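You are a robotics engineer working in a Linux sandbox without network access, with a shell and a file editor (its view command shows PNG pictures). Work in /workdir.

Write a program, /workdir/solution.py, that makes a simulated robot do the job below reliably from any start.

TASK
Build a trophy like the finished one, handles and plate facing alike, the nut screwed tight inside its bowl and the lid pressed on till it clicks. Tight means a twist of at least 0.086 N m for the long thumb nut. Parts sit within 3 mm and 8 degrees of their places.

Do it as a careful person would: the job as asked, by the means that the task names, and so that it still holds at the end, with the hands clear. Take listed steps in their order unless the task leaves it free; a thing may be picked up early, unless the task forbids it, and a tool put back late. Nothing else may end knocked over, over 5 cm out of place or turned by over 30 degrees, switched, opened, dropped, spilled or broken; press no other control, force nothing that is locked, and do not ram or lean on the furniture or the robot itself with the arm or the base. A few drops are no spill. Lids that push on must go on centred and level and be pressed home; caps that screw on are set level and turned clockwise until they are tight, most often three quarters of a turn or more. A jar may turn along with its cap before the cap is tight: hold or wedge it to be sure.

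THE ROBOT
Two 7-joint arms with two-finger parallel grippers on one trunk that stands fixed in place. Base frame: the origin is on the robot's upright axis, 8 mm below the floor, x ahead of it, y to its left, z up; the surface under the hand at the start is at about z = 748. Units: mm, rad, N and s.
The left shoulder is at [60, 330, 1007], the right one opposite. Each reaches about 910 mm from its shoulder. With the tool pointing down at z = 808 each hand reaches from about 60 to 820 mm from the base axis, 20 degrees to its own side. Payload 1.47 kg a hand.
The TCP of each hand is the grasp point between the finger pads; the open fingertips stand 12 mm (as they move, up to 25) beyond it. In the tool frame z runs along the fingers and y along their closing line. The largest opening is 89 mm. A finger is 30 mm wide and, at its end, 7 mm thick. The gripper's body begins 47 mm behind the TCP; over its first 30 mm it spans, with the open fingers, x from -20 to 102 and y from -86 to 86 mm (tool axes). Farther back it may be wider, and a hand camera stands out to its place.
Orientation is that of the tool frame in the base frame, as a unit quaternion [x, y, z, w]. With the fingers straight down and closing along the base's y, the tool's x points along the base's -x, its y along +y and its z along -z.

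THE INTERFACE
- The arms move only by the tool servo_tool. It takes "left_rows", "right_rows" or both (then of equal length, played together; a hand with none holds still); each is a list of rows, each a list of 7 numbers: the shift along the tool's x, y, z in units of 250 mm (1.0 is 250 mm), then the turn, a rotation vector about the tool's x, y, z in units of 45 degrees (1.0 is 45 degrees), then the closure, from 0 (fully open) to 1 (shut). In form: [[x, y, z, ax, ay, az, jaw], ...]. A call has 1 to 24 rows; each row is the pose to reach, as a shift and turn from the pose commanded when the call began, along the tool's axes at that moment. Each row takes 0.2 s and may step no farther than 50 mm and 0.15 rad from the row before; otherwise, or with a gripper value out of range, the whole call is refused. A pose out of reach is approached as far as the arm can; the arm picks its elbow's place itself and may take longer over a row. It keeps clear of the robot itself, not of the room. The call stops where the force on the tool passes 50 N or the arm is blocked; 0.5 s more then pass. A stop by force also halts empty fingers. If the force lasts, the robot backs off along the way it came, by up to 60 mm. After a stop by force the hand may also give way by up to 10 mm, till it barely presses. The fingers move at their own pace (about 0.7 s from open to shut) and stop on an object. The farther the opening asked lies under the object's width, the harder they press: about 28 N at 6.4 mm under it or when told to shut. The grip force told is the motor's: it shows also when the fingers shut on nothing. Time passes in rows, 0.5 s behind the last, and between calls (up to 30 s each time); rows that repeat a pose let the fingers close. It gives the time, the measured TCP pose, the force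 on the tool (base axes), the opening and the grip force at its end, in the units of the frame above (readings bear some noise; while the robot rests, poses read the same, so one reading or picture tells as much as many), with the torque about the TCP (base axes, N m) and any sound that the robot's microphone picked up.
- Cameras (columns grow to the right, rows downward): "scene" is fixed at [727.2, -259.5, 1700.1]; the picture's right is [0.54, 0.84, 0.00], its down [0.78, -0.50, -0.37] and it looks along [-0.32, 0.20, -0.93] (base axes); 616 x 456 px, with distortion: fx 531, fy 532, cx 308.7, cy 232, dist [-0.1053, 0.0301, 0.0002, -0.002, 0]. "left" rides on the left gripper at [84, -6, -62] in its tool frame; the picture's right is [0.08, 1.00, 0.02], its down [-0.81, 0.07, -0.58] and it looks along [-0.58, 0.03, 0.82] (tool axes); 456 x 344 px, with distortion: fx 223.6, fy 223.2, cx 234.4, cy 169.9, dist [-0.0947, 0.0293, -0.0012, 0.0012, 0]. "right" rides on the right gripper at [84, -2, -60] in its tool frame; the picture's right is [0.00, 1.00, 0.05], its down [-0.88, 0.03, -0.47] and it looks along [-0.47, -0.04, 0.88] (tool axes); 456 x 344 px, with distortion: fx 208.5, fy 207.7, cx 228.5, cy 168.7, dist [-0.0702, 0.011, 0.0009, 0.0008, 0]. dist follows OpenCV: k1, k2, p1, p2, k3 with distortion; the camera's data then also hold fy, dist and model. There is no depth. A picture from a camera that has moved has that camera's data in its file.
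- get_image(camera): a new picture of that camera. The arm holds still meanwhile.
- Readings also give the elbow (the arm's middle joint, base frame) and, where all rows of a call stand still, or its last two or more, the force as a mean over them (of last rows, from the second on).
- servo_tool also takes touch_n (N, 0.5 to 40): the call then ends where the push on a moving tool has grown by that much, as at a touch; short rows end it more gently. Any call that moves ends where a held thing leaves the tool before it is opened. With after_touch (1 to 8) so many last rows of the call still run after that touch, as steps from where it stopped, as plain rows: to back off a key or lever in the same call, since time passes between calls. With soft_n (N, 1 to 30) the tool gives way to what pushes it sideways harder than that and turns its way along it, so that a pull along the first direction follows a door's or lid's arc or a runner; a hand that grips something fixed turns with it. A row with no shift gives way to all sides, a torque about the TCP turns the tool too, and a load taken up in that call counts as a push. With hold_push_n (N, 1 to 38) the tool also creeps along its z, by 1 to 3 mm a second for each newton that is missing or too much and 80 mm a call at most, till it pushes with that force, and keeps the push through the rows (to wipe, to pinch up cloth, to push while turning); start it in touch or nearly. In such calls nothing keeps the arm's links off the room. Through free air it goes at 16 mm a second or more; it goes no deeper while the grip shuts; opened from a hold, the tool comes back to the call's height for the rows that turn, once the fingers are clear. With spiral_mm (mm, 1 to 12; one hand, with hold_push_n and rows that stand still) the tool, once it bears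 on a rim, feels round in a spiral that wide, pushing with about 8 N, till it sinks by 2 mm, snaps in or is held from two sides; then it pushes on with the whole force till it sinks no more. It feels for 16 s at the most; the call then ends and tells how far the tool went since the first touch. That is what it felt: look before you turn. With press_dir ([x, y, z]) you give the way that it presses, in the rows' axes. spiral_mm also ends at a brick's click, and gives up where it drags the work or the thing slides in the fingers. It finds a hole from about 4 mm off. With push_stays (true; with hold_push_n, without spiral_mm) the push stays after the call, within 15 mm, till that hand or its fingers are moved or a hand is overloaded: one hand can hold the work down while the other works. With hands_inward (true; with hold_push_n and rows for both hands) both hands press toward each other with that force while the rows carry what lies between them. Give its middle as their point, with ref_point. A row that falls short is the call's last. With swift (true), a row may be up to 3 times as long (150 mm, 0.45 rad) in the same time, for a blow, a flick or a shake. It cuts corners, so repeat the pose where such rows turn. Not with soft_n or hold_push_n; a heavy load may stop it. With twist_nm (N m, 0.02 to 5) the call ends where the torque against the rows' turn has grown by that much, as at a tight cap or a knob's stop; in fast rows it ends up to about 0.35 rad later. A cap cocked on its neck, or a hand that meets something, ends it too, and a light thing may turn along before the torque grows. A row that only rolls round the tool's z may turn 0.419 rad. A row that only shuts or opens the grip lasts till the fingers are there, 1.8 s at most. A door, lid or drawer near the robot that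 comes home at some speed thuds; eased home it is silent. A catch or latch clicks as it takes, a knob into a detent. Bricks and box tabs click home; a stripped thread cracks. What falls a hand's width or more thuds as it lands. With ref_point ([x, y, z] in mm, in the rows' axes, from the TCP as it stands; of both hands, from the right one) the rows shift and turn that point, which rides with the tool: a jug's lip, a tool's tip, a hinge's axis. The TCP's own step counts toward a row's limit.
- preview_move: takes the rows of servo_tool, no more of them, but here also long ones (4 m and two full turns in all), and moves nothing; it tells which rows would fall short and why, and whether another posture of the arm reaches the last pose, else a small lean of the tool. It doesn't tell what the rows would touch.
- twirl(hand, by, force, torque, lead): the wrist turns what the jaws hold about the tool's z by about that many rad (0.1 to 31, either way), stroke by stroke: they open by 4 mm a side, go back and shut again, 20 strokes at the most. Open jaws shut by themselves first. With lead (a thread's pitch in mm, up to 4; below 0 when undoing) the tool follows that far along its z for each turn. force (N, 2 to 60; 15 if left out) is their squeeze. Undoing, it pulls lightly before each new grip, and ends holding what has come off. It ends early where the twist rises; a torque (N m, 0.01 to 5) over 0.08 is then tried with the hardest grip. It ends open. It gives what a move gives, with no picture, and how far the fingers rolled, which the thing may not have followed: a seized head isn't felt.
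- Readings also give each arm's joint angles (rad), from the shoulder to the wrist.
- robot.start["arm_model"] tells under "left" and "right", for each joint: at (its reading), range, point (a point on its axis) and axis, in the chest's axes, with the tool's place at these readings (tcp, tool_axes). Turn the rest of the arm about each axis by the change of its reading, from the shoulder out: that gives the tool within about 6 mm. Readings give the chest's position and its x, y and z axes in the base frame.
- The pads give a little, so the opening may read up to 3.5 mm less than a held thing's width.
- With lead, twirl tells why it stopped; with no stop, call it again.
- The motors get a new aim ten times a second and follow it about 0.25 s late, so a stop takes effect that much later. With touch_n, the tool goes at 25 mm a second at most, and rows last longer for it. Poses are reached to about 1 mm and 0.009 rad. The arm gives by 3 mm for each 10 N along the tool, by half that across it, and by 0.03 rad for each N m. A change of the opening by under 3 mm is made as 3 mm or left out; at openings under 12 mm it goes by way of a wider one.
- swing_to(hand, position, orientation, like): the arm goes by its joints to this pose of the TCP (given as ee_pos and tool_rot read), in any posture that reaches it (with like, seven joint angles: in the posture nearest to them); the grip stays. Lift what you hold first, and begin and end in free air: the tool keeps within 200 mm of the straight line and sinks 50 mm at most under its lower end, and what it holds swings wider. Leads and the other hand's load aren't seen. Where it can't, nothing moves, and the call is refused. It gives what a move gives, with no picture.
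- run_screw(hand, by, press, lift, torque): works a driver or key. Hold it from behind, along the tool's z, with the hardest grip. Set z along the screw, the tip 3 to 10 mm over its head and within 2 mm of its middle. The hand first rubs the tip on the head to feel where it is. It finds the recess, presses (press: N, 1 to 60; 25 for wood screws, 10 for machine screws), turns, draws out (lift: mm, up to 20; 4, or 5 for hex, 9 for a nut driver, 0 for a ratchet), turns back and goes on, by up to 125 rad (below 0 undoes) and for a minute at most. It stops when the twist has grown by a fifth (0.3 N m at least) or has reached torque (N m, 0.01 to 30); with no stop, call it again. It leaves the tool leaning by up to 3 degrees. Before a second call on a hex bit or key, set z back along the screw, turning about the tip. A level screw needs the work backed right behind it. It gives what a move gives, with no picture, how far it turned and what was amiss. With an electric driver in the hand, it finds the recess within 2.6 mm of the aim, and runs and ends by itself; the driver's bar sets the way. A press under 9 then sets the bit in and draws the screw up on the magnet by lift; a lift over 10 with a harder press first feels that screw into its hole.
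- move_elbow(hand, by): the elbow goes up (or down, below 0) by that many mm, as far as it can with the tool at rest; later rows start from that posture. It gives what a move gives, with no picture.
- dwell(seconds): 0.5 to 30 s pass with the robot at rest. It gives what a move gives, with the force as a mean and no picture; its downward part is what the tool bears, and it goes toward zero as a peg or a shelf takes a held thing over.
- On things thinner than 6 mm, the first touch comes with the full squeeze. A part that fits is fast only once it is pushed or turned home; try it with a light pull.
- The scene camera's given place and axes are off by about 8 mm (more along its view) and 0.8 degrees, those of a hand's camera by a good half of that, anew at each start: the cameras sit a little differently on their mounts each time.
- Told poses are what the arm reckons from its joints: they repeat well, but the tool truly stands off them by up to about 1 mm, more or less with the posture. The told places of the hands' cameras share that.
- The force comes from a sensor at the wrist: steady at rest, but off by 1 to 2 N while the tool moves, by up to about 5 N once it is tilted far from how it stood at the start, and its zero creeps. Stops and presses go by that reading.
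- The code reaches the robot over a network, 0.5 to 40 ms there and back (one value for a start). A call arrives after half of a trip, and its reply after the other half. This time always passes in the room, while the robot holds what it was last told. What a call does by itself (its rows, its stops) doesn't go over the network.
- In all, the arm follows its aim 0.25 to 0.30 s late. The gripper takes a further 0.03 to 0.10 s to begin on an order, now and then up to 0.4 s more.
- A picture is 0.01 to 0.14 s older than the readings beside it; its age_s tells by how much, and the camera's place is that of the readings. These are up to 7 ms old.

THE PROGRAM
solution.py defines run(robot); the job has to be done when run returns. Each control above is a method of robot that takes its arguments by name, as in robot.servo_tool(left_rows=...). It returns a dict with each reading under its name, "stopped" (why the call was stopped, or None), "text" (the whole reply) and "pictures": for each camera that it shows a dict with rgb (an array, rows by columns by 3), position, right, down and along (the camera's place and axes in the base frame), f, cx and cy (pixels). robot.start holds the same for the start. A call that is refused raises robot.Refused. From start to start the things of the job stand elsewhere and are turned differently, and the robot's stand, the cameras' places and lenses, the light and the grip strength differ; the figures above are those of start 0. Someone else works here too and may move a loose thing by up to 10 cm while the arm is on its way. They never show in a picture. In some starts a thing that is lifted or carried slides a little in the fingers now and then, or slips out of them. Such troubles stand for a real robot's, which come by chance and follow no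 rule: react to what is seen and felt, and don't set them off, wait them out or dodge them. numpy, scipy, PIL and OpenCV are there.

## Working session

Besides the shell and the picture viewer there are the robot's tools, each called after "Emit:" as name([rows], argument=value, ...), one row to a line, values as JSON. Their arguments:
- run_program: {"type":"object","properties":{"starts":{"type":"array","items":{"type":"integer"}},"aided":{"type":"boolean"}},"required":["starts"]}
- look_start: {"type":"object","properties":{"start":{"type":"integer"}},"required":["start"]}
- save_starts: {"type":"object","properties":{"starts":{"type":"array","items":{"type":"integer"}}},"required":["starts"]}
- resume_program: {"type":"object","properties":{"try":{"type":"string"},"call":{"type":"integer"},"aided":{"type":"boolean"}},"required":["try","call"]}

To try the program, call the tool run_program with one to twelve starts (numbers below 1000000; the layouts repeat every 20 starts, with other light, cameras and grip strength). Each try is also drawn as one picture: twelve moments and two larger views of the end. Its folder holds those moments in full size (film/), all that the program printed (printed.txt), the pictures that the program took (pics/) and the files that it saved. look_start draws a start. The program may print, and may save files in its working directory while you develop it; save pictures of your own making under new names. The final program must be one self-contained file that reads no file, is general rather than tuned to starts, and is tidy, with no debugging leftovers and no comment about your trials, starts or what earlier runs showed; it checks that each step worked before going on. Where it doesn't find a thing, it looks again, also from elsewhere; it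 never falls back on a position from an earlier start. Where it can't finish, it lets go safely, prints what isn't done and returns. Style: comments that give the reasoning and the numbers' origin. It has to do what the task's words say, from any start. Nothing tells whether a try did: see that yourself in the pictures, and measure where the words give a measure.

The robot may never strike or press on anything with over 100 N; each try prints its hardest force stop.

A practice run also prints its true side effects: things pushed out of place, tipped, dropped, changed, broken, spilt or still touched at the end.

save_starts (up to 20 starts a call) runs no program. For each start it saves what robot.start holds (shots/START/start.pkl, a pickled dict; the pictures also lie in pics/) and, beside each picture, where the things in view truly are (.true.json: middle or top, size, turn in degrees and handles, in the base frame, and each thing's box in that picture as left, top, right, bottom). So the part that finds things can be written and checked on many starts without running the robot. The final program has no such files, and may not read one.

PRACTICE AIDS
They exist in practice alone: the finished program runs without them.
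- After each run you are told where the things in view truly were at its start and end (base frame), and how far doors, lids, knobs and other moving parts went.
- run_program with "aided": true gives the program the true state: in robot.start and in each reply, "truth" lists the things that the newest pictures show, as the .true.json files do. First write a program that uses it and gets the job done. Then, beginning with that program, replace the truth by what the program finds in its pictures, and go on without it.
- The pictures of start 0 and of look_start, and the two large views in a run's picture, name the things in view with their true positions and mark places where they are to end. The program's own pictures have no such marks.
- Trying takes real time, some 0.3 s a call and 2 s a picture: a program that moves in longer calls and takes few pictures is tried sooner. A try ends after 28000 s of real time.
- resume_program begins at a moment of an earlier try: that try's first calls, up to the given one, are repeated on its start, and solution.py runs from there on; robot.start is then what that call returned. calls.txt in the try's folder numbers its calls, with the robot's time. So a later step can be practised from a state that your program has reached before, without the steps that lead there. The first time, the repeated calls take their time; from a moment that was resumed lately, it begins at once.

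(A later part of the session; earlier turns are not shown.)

View /workdir/view/m0.png

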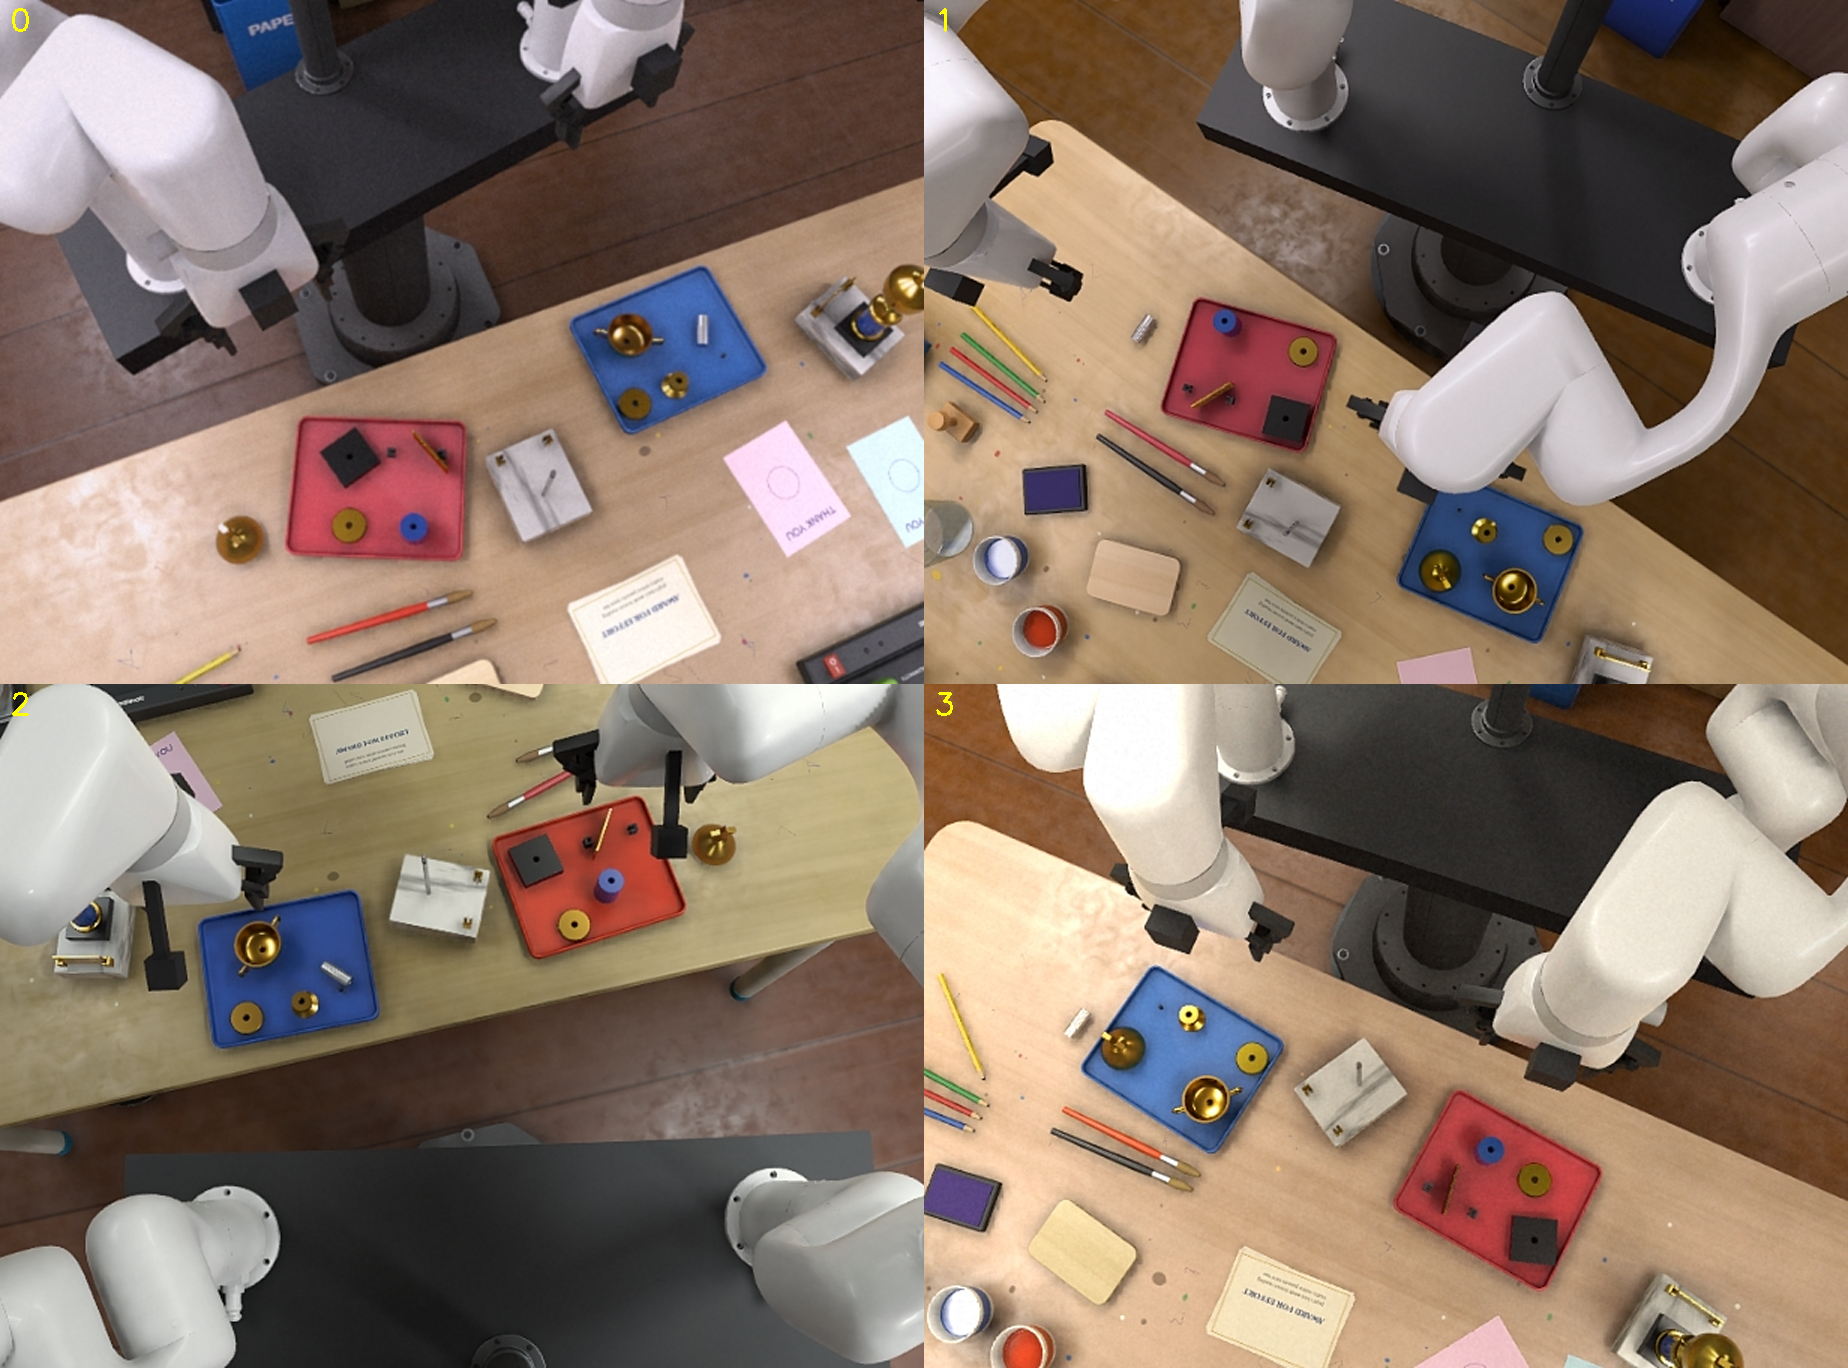

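View /workdir/view/m1.png

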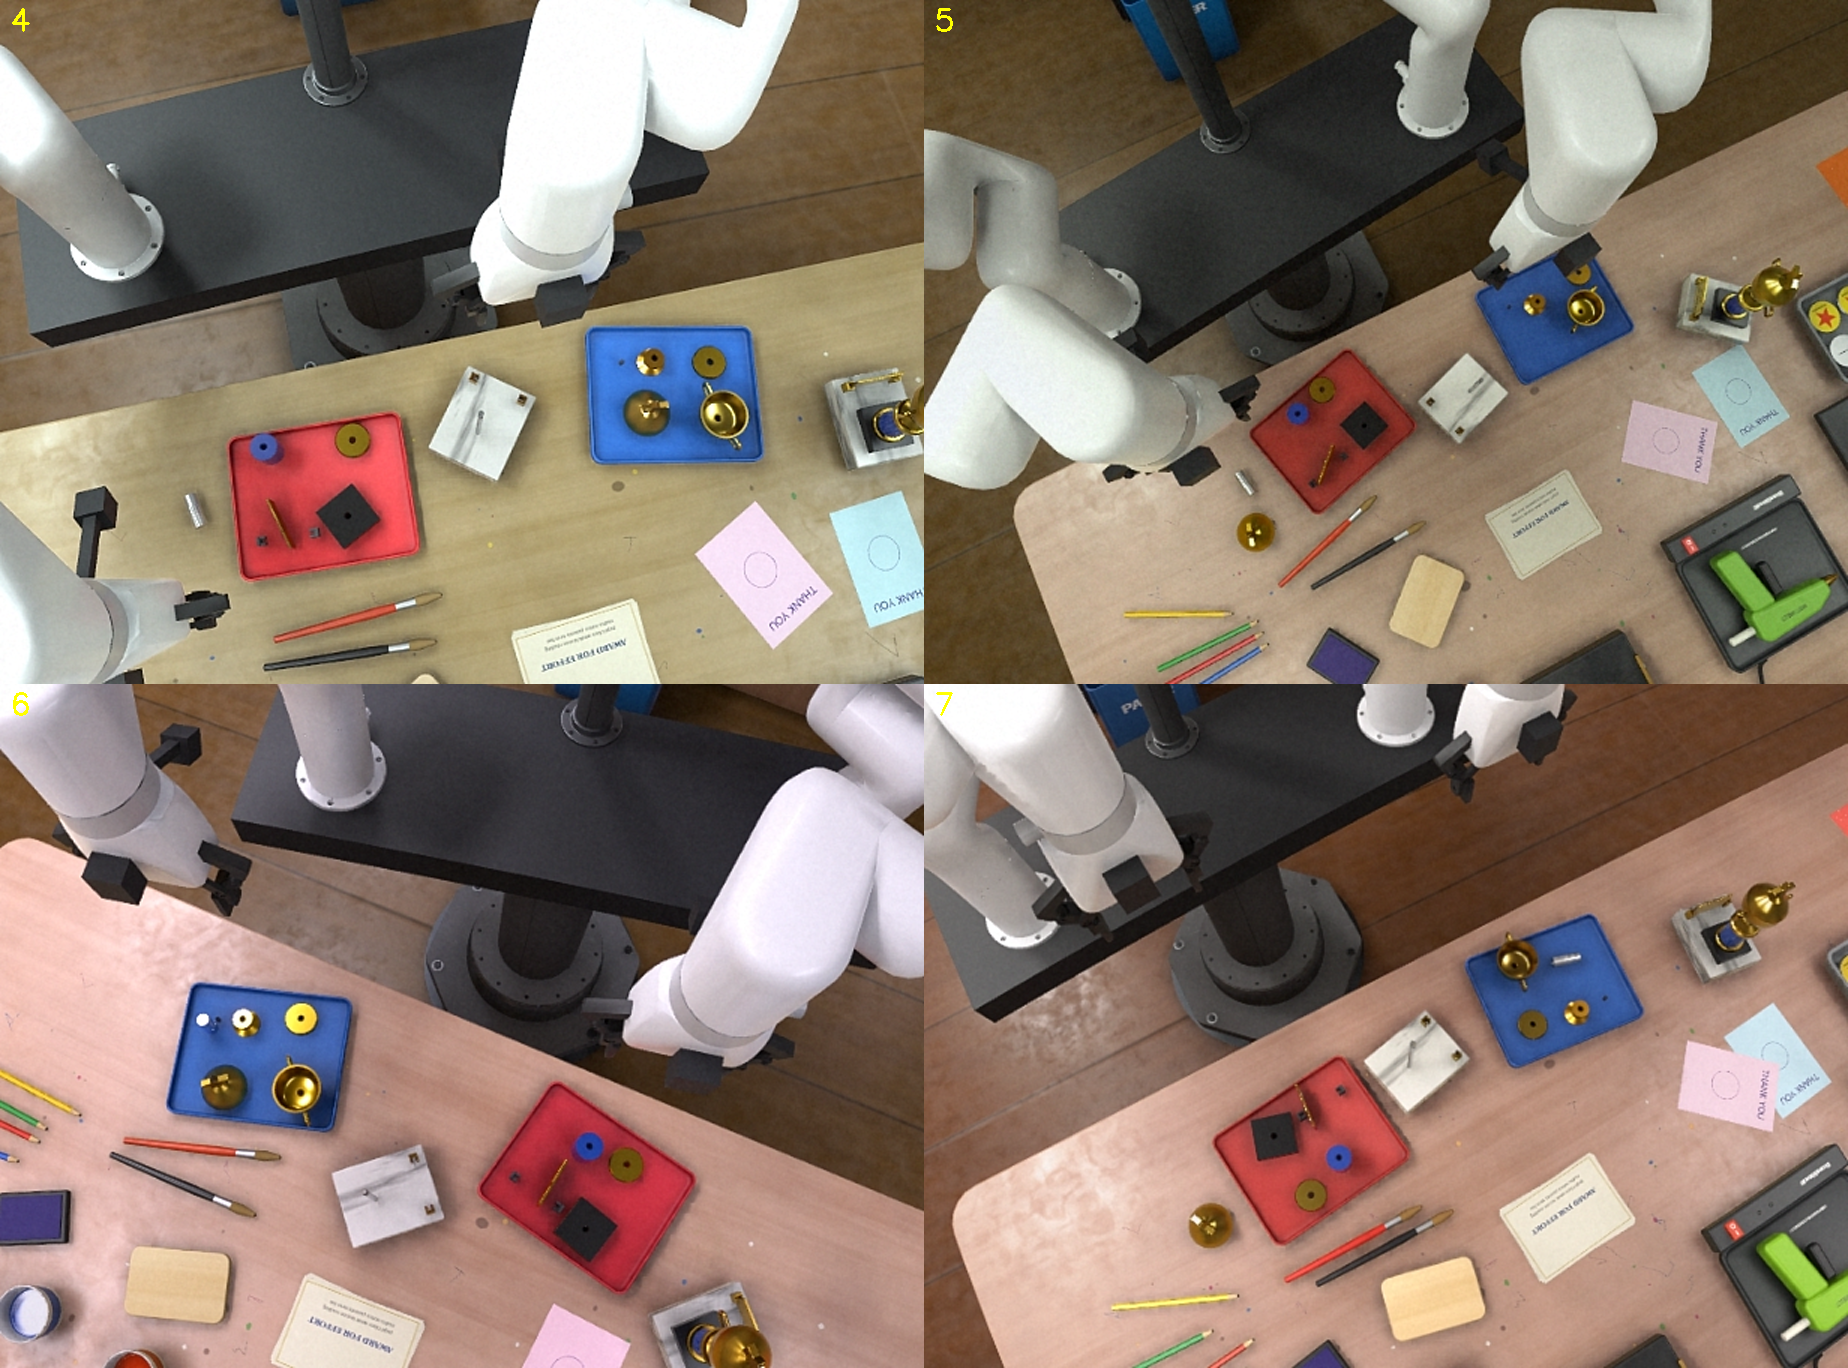

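View /workdir/view/m2.png

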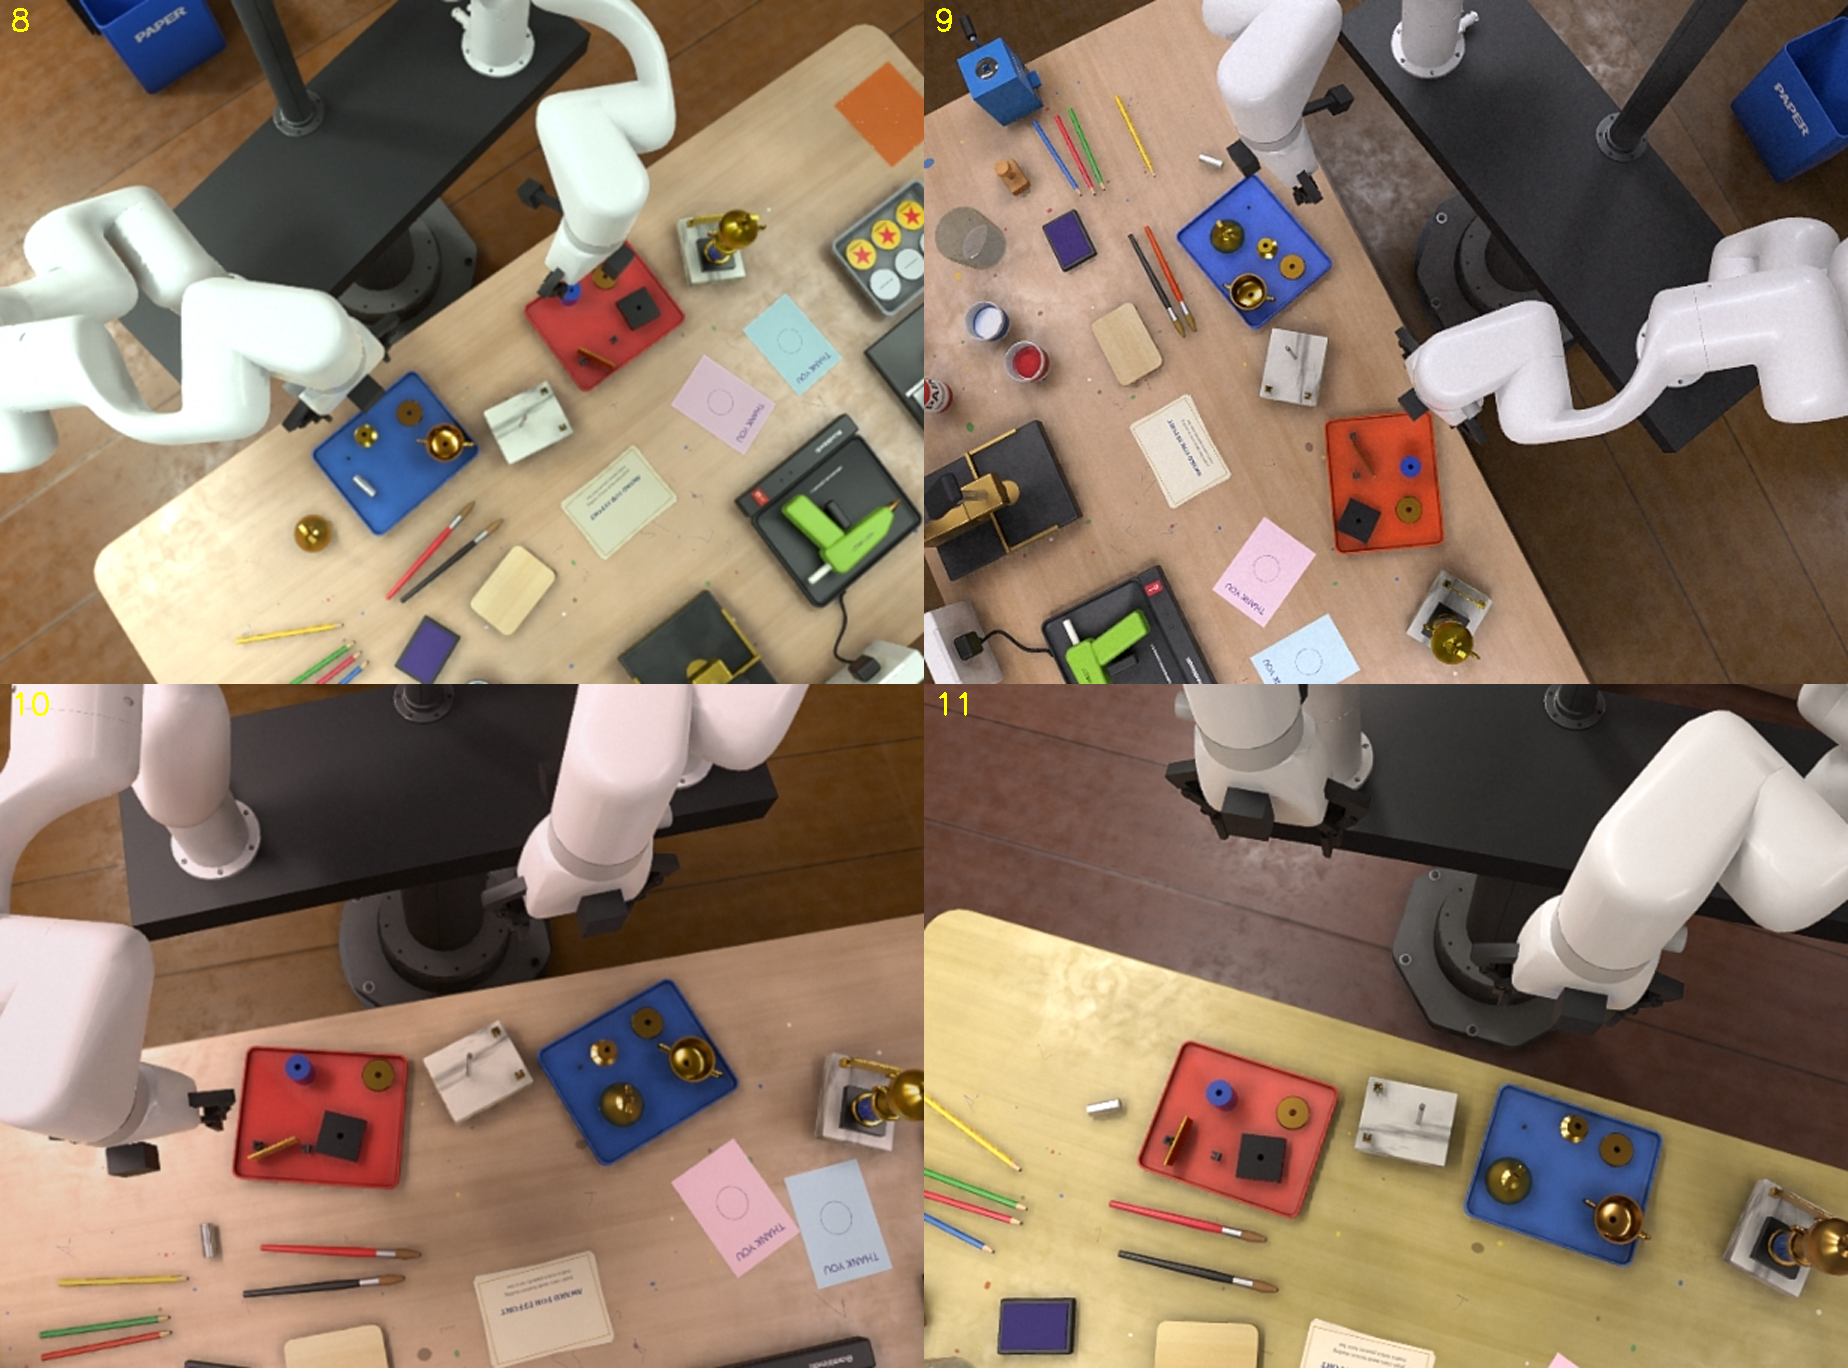

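View /workdir/view/m3.png

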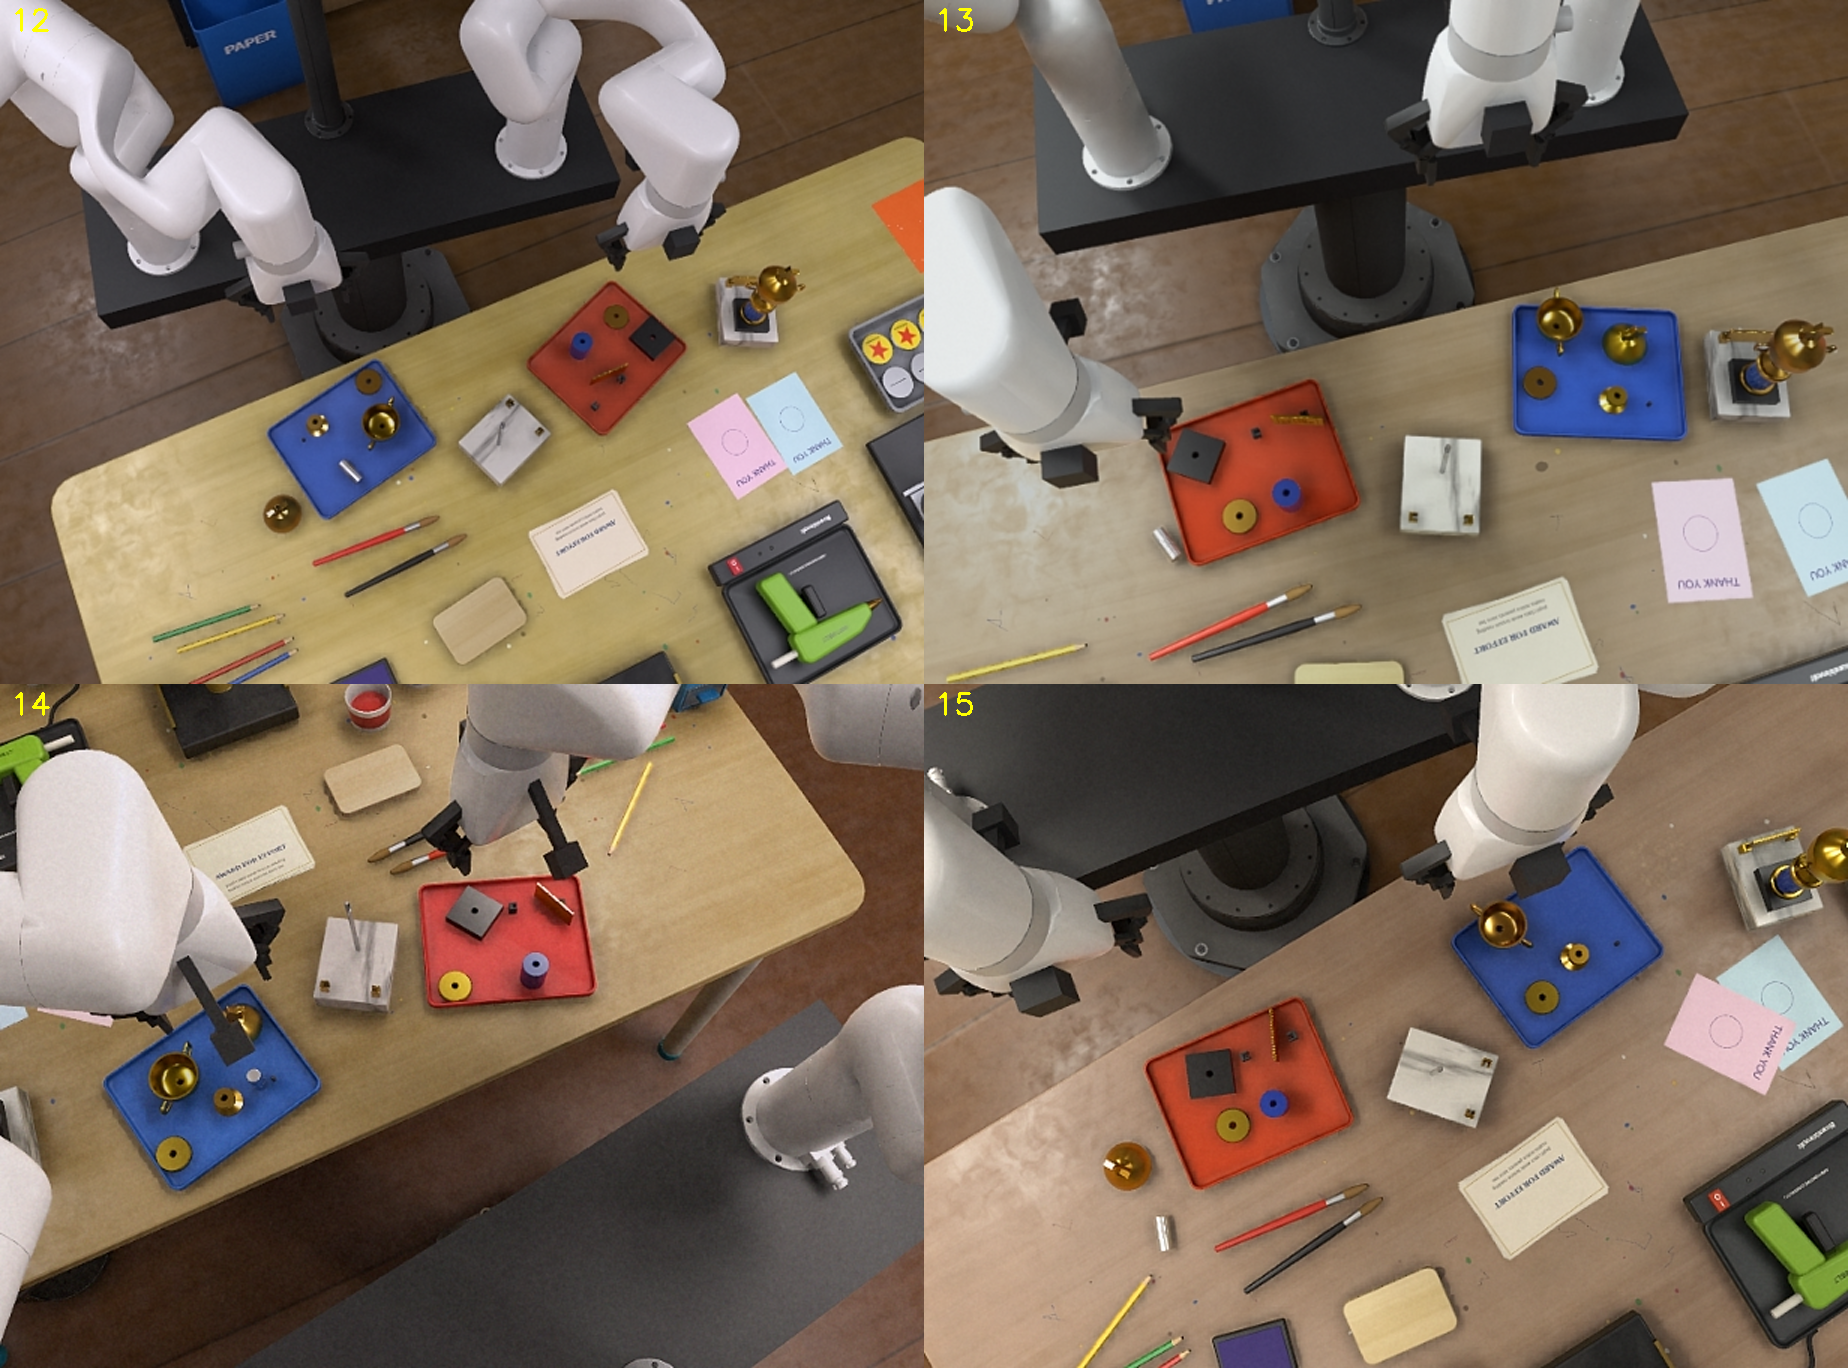

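View /workdir/view/m4.png

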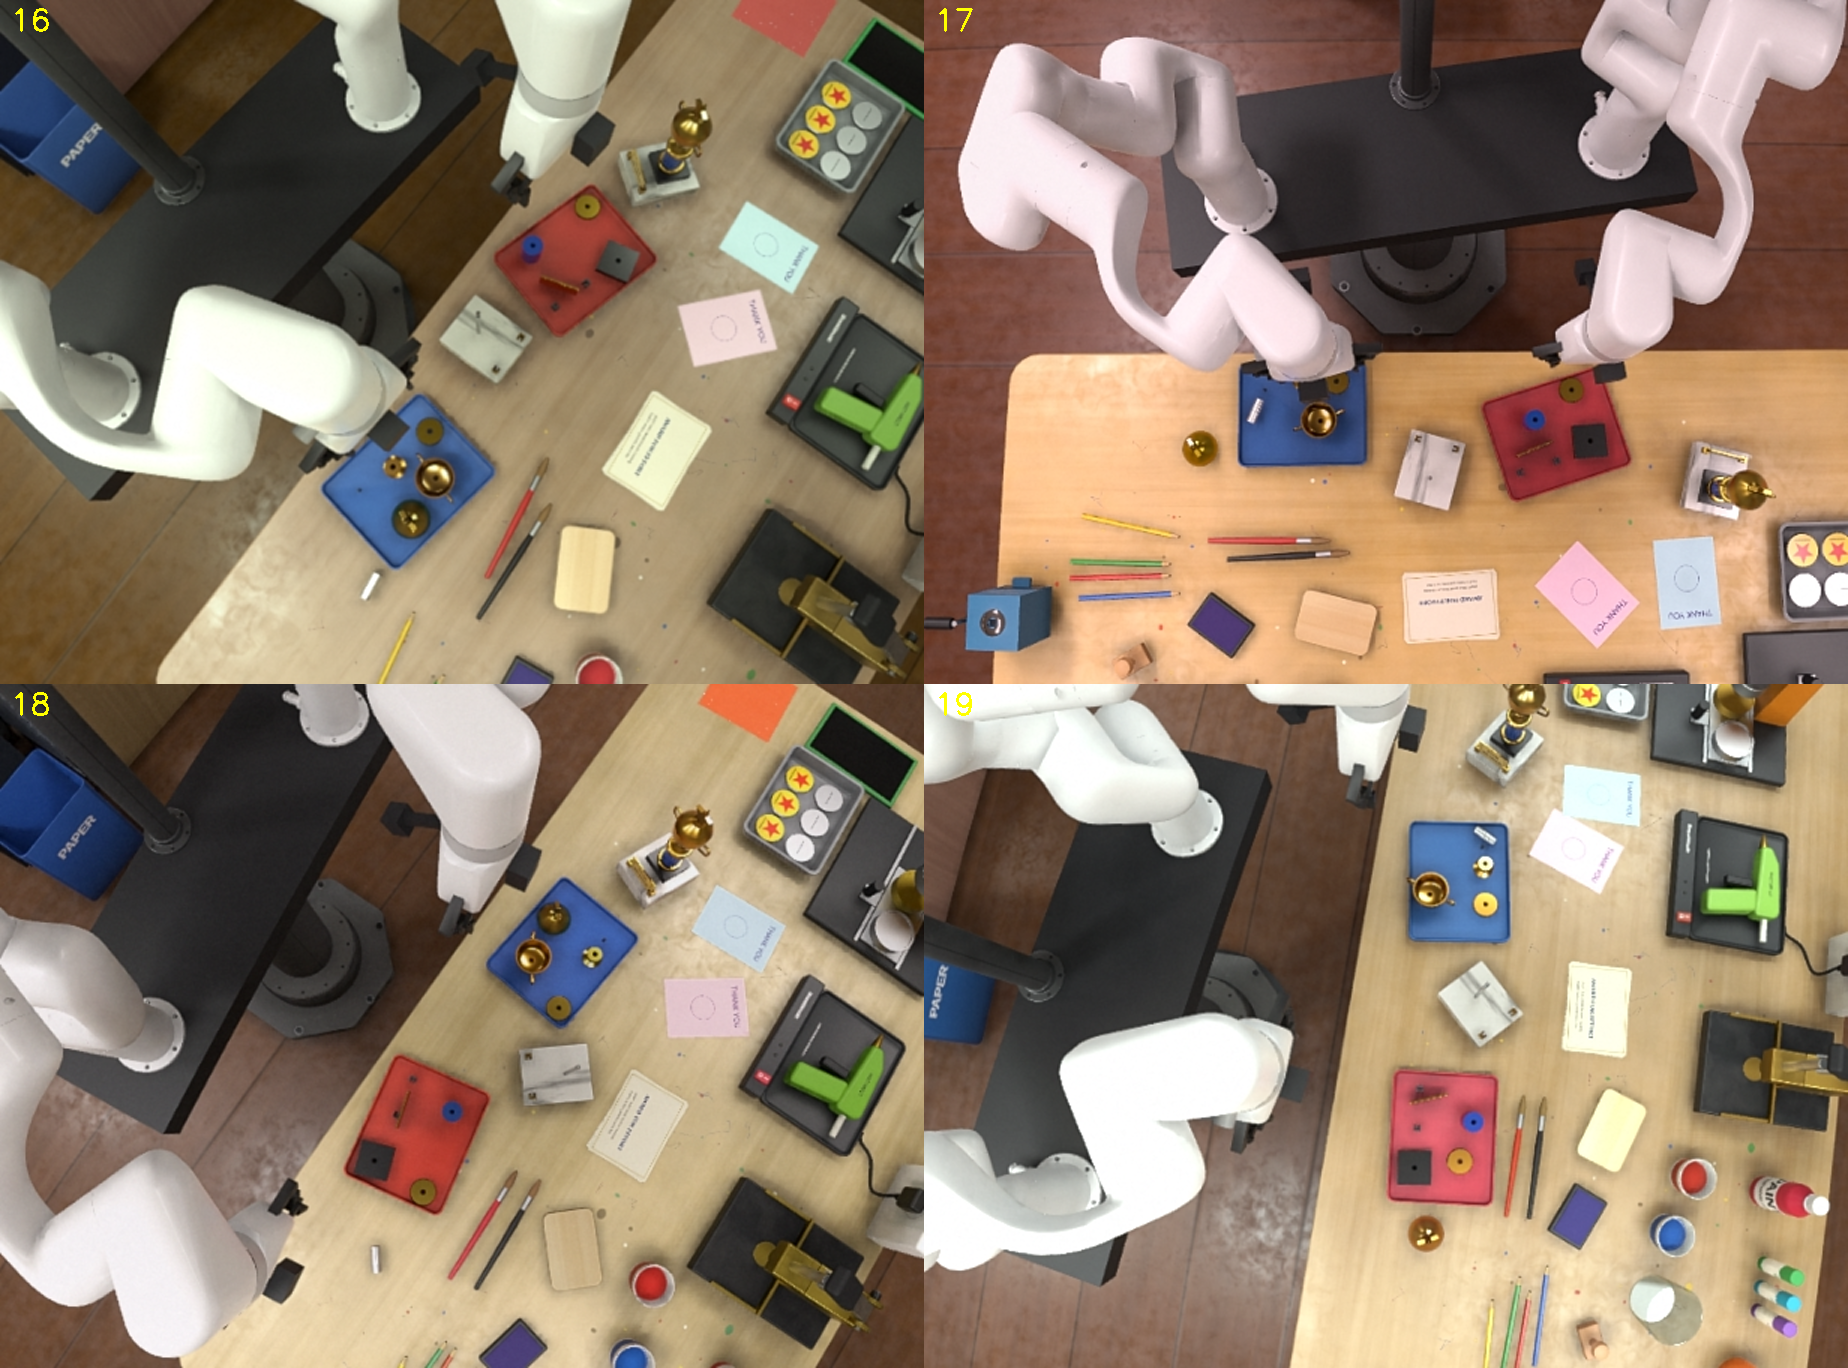

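```bash
cd /workdir; python3 - <<'E'
import json,pickle
short={'marble trophy base':'base','trophy plate':'plate','trophy plinth':'plinth','trophy collar':'collar','trophy column':'col','trophy stem':'stem','trophy bowl':'bowl','long thumb nut':'nut','star lid':'lid','finished trophy':'FIN'}
sizes={}
for s in range(20):
    seen={}
    for c in ['scene','left','right']:
        for t in json.load(open(f'/workdir/shots/{s}/pics/000_{c}.true.json'))['things']:
            seen[(t['name'],tuple(t['centre']))]=t
            sizes.setdefault(t['name'],set()).add(tuple(t['size']))
    d=pickle.load(open(f'shots/{s}/start.pkl','rb'))
    print(s,' '.join(f"{short[t['name']]}({t['centre'][0]:.0f},{t['centre'][1]:.0f}"+(f",y{t['yaw']:.0f}" if short[t['name']] in('base','FIN','plate','nut') else '')+(f",t{t['tilt']}" if t['tilt'] else '')+')' for t in seen.values() if t['name'] in short), 'z',min(t['foot_top_z'][0] for t in seen.values() if t['name'] in short))
for k,v in sizes.items(): print(k,v)
E
```

```text
0 base(603,-88,y-99) plate(500,-176,y-170) plinth(450,-261) collar(521,-303) col(569,-240) collar(583,75) stem(591,134) bowl(510,115) nut(552,209,y-40,t90) lid(466,-424) z 748.0
1 base(624,-101,y-5) plate(516,-262,y145) plinth(506,-158) collar(412,-175) col(419,-284) collar(512,245) stem(540,149) bowl(594,209) nut(472,-397,y-9,t90) lid(612,113) z 734.0
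2 base(471,63,y-14) plate(550,-146,y159) plinth(520,-60) collar(433,-104) col(478,-148) collar(328,308) stem(343,235) bowl(414,288) nut(379,194,y56,t90) lid(539,-295) FIN(443,509,y-93) z 743.0
3 base(489,-22,y56) plate(561,132,y-178) plinth(585,246) collar(515,227) col(503,161) collar(489,-156) stem(466,-250) bowl(560,-184) nut(522,-390,y167,t90) lid(533,-318) FIN(638,430,y-106) z 736.0
4 base(423,71,y-130) plate(480,-185,y14) plinth(489,-108) collar(403,-84) col(392,-183) collar(418,365) stem(399,294) bowl(488,351) nut(439,-283,y11,t90) lid(459,269) z 750.0
5 base(513,73,y11) plate(482,-158,y-53) plinth(463,-77) collar(380,-102) col(396,-152) collar(449,353) stem(452,261) bowl(503,315) nut(436,-279,y-177,t90) lid(508,-304) z 746.0
6 base(611,-125,y-150) plate(556,59,y159) plinth(599,108) collar(514,143) col(507,91) collar(422,-284) stem(442,-351) bowl(514,-259) nut(458,-393,y-168) lid(528,-354) FIN(690,268,y-149) z 737.0
7 base(568,40,y-172) plate(543,-117,y172) plinth(554,-172) collar(645,-170) col(626,-114) collar(608,207) stem(627,270) bowl(524,234) nut(556,303,y69,t90) lid(610,-301) z 739.0
8 base(545,-130,y159) plate(555,18,y-165) plinth(551,128) collar(477,132) col(455,67) collar(399,-243) stem(374,-316) bowl(473,-240) nut(427,-372,y180,t90) lid(419,-479) FIN(574,284,y-130) z 748.0
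9 base(569,-12,y134) plate(569,169,y87) plinth(631,241) collar(558,274) col(517,221) collar(476,-148) stem(491,-198) bowl(557,-150) nut(479,-377,y122,t90) lid(532,-253) FIN(607,440,y-68) z 740.0
10 base(460,-45,y-165) plate(502,-315,y102) plinth(503,-231) collar(436,-170) col(412,-265) collar(443,185) stem(469,120) bowl(506,219) nut(595,-416,y178,t90) lid(539,124) z 732.0
11 base(548,-127,y-1) plate(625,-394,y-11) plinth(624,-292) collar(562,-267) col(560,-354) collar(531,133) stem(515,78) bowl(616,138) nut(601,-500,y112,t90) lid(594,8) z 744.0
12 base(555,123,y-152) plate(503,311,y-83) plinth(462,402) collar(411,359) col(447,283) collar(406,-52) stem(451,-146) bowl(482,-50) nut(537,-113,y31,t90) lid(570,-228) FIN(465,567,y-109) z 750.0
13 base(609,-8,y75) plate(497,-158,y77) plinth(514,-286) collar(595,-245) col(586,-184) collar(508,141) stem(549,224) bowl(442,180) nut(610,-334,y29,t90) lid(482,260) z 731.0
14 base(501,15,y-128) plate(442,-238,y13) plinth(488,-148) collar(415,-74) col(376,-163) collar(406,315) stem(429,233) bowl(479,270) nut(430,190,y-11) lid(509,178) z 743.0
15 base(567,127,y139) plate(445,-40,y-16) plinth(458,-129) collar(526,-126) col(522,-68) collar(523,277) stem(491,335) bowl(426,261) nut(614,-251,y167,t90) lid(524,-264) z 740.0
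16 base(465,122,y93) plate(495,261,y-160) plinth(541,355) collar(446,398) col(427,277) collar(491,-38) stem(486,-113) bowl(543,-84) nut(573,-264,y-78,t90) lid(555,-154) FIN(497,519,y-36) z 735.0
17 base(563,-82,y-114) plate(556,91,y-76) plinth(558,184) collar(472,171) col(512,97) collar(397,-211) stem(384,-267) bowl(457,-246) nut(425,-348,y148,t90) lid(471,-447) FIN(655,376,y-113) z 743.0
18 base(696,-93,y-59) plate(502,-249,y-82) plinth(497,-341) collar(587,-351) col(574,-218) collar(656,10) stem(671,114) bowl(582,63) nut(567,-476,y120,t90) lid(585,145) z 743.0
19 base(629,160,y53) plate(591,-9,y-150) plinth(600,-121) collar(668,-91) col(666,-25) collar(595,328) stem(576,391) bowl(501,317) nut(564,445,y-22,t90) lid(648,-218) FIN(556,614,y-24) z 739.0
marble trophy base {(90.0, 110.0, 149.0)}
trophy plate {(62.0, 3.0, 32.0)}
trophy plinth {(54.0, 54.0, 14.0)}
trophy collar {(42.0, 40.0, 8.0)}
trophy column {(32.0, 30.0, 42.0)}
trophy stem {(34.0, 34.0, 24.0)}
trophy bowl {(91.0, 58.0, 36.0)}
long thumb nut {(16.0, 16.0, 40.0)}
star lid {(58.0, 58.0, 61.0)}
red trophy parts tray {(210.0, 170.0, 18.0)}
blue trophy parts tray {(210.0, 170.0, 14.0)}
paint brush {(200.0, 13.0, 11.0)}
blunt pencil {(170.0, 8.0, 7.0)}
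finished trophy {(92.0, 110.0, 218.0)}
ink pad {(90.0, 64.0, 15.0)}
greeting card {(100.0, 140.0, 1.0)}
award card {(148.0, 105.0, 1.0)}
wooden door plaque {(120.0, 80.0, 12.0)}
```

```bash
cd /workdir; cat > dev/lib0.py <<'E'
import numpy as np, pickle, cv2, time
from scipy.spatial.transform import Rotation as Rot
DOWN=np.array([[-1.,0,0],[0,1,0],[0,0,-1]])
def Rz(a): return Rot.from_rotvec([0,0,a]).as_matrix()
def Ry(a): return Rot.from_rotvec([0,a,0]).as_matrix()
def Rx(a): return Rot.from_rotvec([a,0,0]).as_matrix()
rad=np.radians
class Bot:
    def __init__(s,robot):
        s.r=robot; s.last=robot.start; s.jaw={'left':0.,'right':0.}; s.shots=[]
        s.mount={}
        for h in ('left','right'):
            p,R=s.pose(h); c=robot.start['pictures'].get(h)
            if c is None: c=robot.get_image(camera=h)['pictures'][h]
            s.mount[h]=(R.T@(c['position']-p),R.T@np.array([c['right'],c['down'],c['along']]).T)
    def pose(s,h):
        return np.array(s.last[h+'_ee_pos']),Rot.from_quat(s.last[h+'_tool_rot']).as_matrix()
    def go(s,h,p=None,R=None,jaw=None,step=45,astep=.14,hold=0,**kw):
        if jaw is not None: s.jaw[h]=jaw
        while True:
            p0,R0=s.pose(h)
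            if p is None: p=p0
            if R is None: R=R0
            d=R0.T@(np.array(p)-p0); w=Rot.from_matrix(R0.T@R).as_rotvec()
            n=max(1,int(np.ceil(max(np.linalg.norm(d)/step,np.linalg.norm(w)/astep))))
            rows=[[*(d*k/n/250),*(w*k/n/(np.pi/4)),s.jaw[h]] for k in range(1,min(n,24-hold)+1)]
            rows+= [rows[-1]]*hold
            s.last=s.r.servo_tool(**{h+'_rows':[[float(x) for x in r] for r in rows]},**kw)
            if n<=24-hold or s.last['stopped']: break
        p1,R1=s.pose(h)
        print('go',h,np.round(p,1),'err',np.round(p1-p,1),np.round(Rot.from_matrix(R1.T@R).magnitude(),3),s.last['stopped'],np.round(s.last[h+'_joint angles'],2),'F',s.last[h+'_ft_force'],'w',s.last[h+'_grip_width'])
        return s.last
    def snap(s,cam,tag=''):
        o=s.r.get_image(camera=cam); pic=o['pictures'][cam]
        if cam+'_ee_pos' in o: s.last=o
        rec=dict(pic=pic,cam=cam,tag=tag,truth=o.get('truth'),poses={h:s.pose(h) for h in ('left','right')},width={h:s.last[h+'_grip_width'] for h in ('left','right')})
        s.shots.append(rec)
        return o
    def look(s,h,target,dist,yaw,pitch,tag=''):
        R=Rz(yaw)@Ry(-pitch)@DOWN
        t,Rc=s.mount[h]
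        p=np.array(target)-R@(t+Rc[:,2]*dist)
        s.go(h,p,R); return s.snap(h,tag)
    def save(s):
        pickle.dump(s.shots,open('shots.pkl','wb'))
E
cat dev/lib0.py > solution.py; cat >> solution.py <<'E'
def run(robot):
    b=Bot(robot)
    print(robot.start.keys()); print(robot.start['truth'])
    z=736
    t0=time.time()
    o=b.go('left',[400,300,1080],DOWN); print(o['text'],o.keys(),o['pictures'].keys(),time.time()-t0)
    F=np.array([638,430,z])
    o=b.look('left',F+[0,0,110],300,rad(-16),rad(35),'fin');print(o['text'],o.keys(),time.time()-t0)
    b.look('left',F+[0,0,150],200,rad(-16),rad(50),'fin')
    b.look('left',F+[-35,10,50],170,rad(-16),rad(25),'fin')
    b.go('left',[450,330,1050],DOWN)
    b.look('left',F+[-35,10,50],260,rad(-16),rad(0),'fin')
    b.go('left',[450,200,1000],DOWN)
    b.look('left',[561,132,756],170,rad(0),0,'plate')
    b.look('left',[561,132,756],170,rad(-90),0,'plate')
    b.go('left',[561,132,950],Rz(rad(-90))@DOWN)
    b.go('left',[561,132,950],Rz(rad(60))@DOWN)
    b.look('left',[561,132,756],200,rad(60),0,'plate')
    b.go('left',[450,300,1050],DOWN)
    b.look('right',[489,-22,800],280,0,0,'base')
    b.look('right',[489,-22,885],150,0,0,'rod')
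    b.go('right',[500,-200,1000],DOWN)
    b.look('right',[560,-184,758],170,0,0,'bowl')
    b.look('right',[466,-250,752],170,0,0,'stem')
    b.look('right',[533,-318,770],180,0,0,'lid')
    b.look('right',[522,-390,744],200,0,0,'nut')
    b.look('right',[522,-410,744],150,0,rad(15),'nut')
    b.go('right',[450,-400,1000],DOWN)
    b.snap('scene')
    b.save()
E
```

```text
(no output)
```

Emit:
run_program(starts=[3], aided=true)

```text
start 3: the program ran to its end; ended at 36 s after 37 calls; force stops 0; side effects: none; picture: runs/003_start3/film.png
truly, at the start (base frame, mm): marble trophy base middle [489.0, -22.0, 810.0], turned 56.0 degrees; trophy plate middle [561.0, 132.0, 756.0], turned -178.0 degrees; trophy plinth middle [585.0, 246.0, 747.0], turned -167.0 degrees; trophy collar middle [515.0, 227.0, 744.0], turned -12.0 degrees; trophy column middle [503.0, 161.0, 761.0], turned -114.0 degrees; trophy collar middle [489.0, -156.0, 744.0], turned 25.0 degrees; trophy stem middle [466.0, -250.0, 752.0], turned -5.0 degrees; trophy bowl middle [560.0, -184.0, 758.0], turned 128.0 degrees; long thumb nut middle [522.0, -390.0, 744.0], turned 167.0 degrees; star lid middle [533.0, -318.0, 770.0], turned -102.0 degrees; blue trophy parts tray middle [517.0, -241.0, 743.0], turned -102.0 degrees; red trophy parts tray middle [539.0, 188.0, 745.0], turned -100.0 degrees; paint brush middle [639.0, -262.0, 741.0], turned 85.0 degrees; paint brush middle [664.0, -264.0, 741.0], turned 88.0 degrees; finished trophy middle [638.0, 430.0, 845.0], turned -106.0 degrees
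truly, at the end (base frame, mm): marble trophy base middle [489.0, -22.0, 810.0], turned 56.0 degrees; trophy plate middle [561.0, 132.0, 756.0], turned -178.0 degrees; trophy plinth middle [585.0, 246.0, 747.0], turned -167.0 degrees; trophy collar middle [515.0, 227.0, 744.0], turned -12.0 degrees; trophy column middle [503.0, 161.0, 761.0], turned -114.0 degrees; trophy collar middle [489.0, -156.0, 744.0], turned 25.0 degrees; trophy stem middle [466.0, -250.0, 752.0], turned -5.0 degrees; trophy bowl middle [560.0, -184.0, 758.0], turned 128.0 degrees; long thumb nut middle [522.0, -390.0, 744.0], turned 167.0 degrees; star lid middle [533.0, -318.0, 770.0], turned -102.0 degrees; blue trophy parts tray middle [517.0, -241.0, 743.0], turned -102.0 degrees; blunt pencil middle [580.0, -536.0, 740.0], turned 49.0 degrees; red trophy parts tray middle [539.0, 188.0, 745.0], turned -100.0 degrees; finished trophy middle [638.0, 430.0, 845.0], turned -106.0 degrees; paint brush middle [639.0, -262.0, 741.0], turned 85.0 degrees; blunt pencil middle [653.0, -534.0, 740.0], turned 84.0 degrees
58 -2.86] F [-0.2, 1.3, -0.6] w 88.8
go left [565.8 449.5 851.8] err [0.9 0.9 0.7] 0.012 None [ 1.43 -1.2  -1.61  2.24 -1.42  0.87 -2.88] F [-0.7, 0.5, 0.3] w 88.8
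go left [ 450  330 1050] err [ 0.7  0.2 -0.3] 0.003 None [ 1.46 -0.83 -1.01  2.06 -0.67  1.6  -2.53] F [0.1, -0.1, 0.1] w 88.8
go left [547.4 452.2 936.7] err [-0.5 -0.4  0.2] 0.003 None [ 1.67 -0.96 -1.48  1.89 -0.96  1.46 -3.01] F [0.3, -0.3, 0.1] w 88.8
go left [ 450  200 1000] err [ 0.4 -0.2 -0.6] 0.007 None [ 1.77 -0.72 -1.14  2.13 -0.65  1.41 -2.27] F [0.0, -0.5, 0.3] w 88.8
go left [554.  130.9 831.8] err [ 1.1 -0.3  0.7] 0.006 None [ 2.52 -0.82 -1.93  1.89 -0.88  1.1  -2.19] F [0.5, -0.1, 0.8] w 88.8
go left [559.9 139.  831.8] err [-2.  -3.3 -0.3] 0.508 None [ 2.44 -1.61 -1.37  1.85 -1.55  1.77 -3.06] F [0.0, 0.1, 0.7] w 88.8
go left [561 132 950] err [  -3.2    4.7 -117.5] 0.508 None [ 2.44 -1.61 -1.37  1.85 -1.55  1.77 -3.06] F [-0.1, 0.1, 0.4] w 88.8
go left [561 132 950] err [ 1.1  0.1 -0.2] 0.004 None [ 2.5  -1.35 -1.27  1.68 -1.31  1.84 -0.98] F [-0.1, 0.2, 0.0] w 88.8
go left [550.9 110.6 856.8] err [-0.6 -0.2  0.2] 0.003 None [ 2.5  -1.48 -1.4   1.81 -1.44  1.72 -0.92] F [0.1, 0.4, 0.3] w 88.8
go left [ 450  300 1050] err [-0.4  0.   0.3] 0.009 None [ 2.05 -1.46 -0.84  1.98 -1.11  2.17 -2.07] F [-0.2, 0.0, 0.0] w 88.8
go right [415.7 -15.5 968.4] err [-0.1  0.  -0.1] 0.004 None [ 1.27  0.02 -0.55  2.01  0.01  1.11 -2.42] F [0.0, -0.3, 0.4] w 88.8
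go right [490.9 -18.3 947.4] err [0.4 0.5 0.2] 0.002 None [ 1.14  0.26 -0.56  1.82  0.16  1.11 -2.62] F [-0.3, 0.1, 0.3] w 88.8
go right [ 500 -200 1000] err [-1.  -0.6 -0.9] 0.008 None [ 0.97 -0.08 -0.66  2.02 -0.05  1.18 -2.82] F [-0.4, 0.0, -0.1] w 88.8
go right [ 550.4 -179.9  836.7] err [ 0.4 -1.1  0.1] 0.007 None [ 0.9   0.38 -0.64  2.03  0.31  0.83 -3.06] F [0.0, 0.5, -0.1] w 88.8
go right [ 456.4 -245.9  830.7] err [-1.3  1.  -0.7] 0.003 None [ 0.95  0.02 -0.73  2.47  0.02  0.66 -2.95] F [-0.2, 0.3, 0.3] w 88.8
go right [ 517.6 -313.7  856.9] err [1.  0.5 1. ] 0.004 None [-0.3   0.12  0.34  2.24 -0.06  0.79 -3.06] F [-0.5, 0.2, 0.0] w 88.8
go right [ 495.  -385.3  847.2] err [-1.3 -0.3 -0.4] 0.006 None [-1.3   0.2   1.19  2.33 -0.27  0.76 -3.06] F [-0.6, 0.3, -0.2] w 88.8
go right [ 507.7 -406.3  804.8] err [ 0.8 -0.2  0.2] 0.007 None [-1.3   0.29  1.03  2.49 -0.61  0.3  -2.88] F [0.2, 0.3, 0.0] w 88.8
go right [ 450 -400 1000] err [-1.1 -0.7  0. ] 0.014 None [-2.09  0.61  2.13  2.21 -0.53  1.32 -2.87] F [0.0, -0.3, 0.0] w 88.8
```

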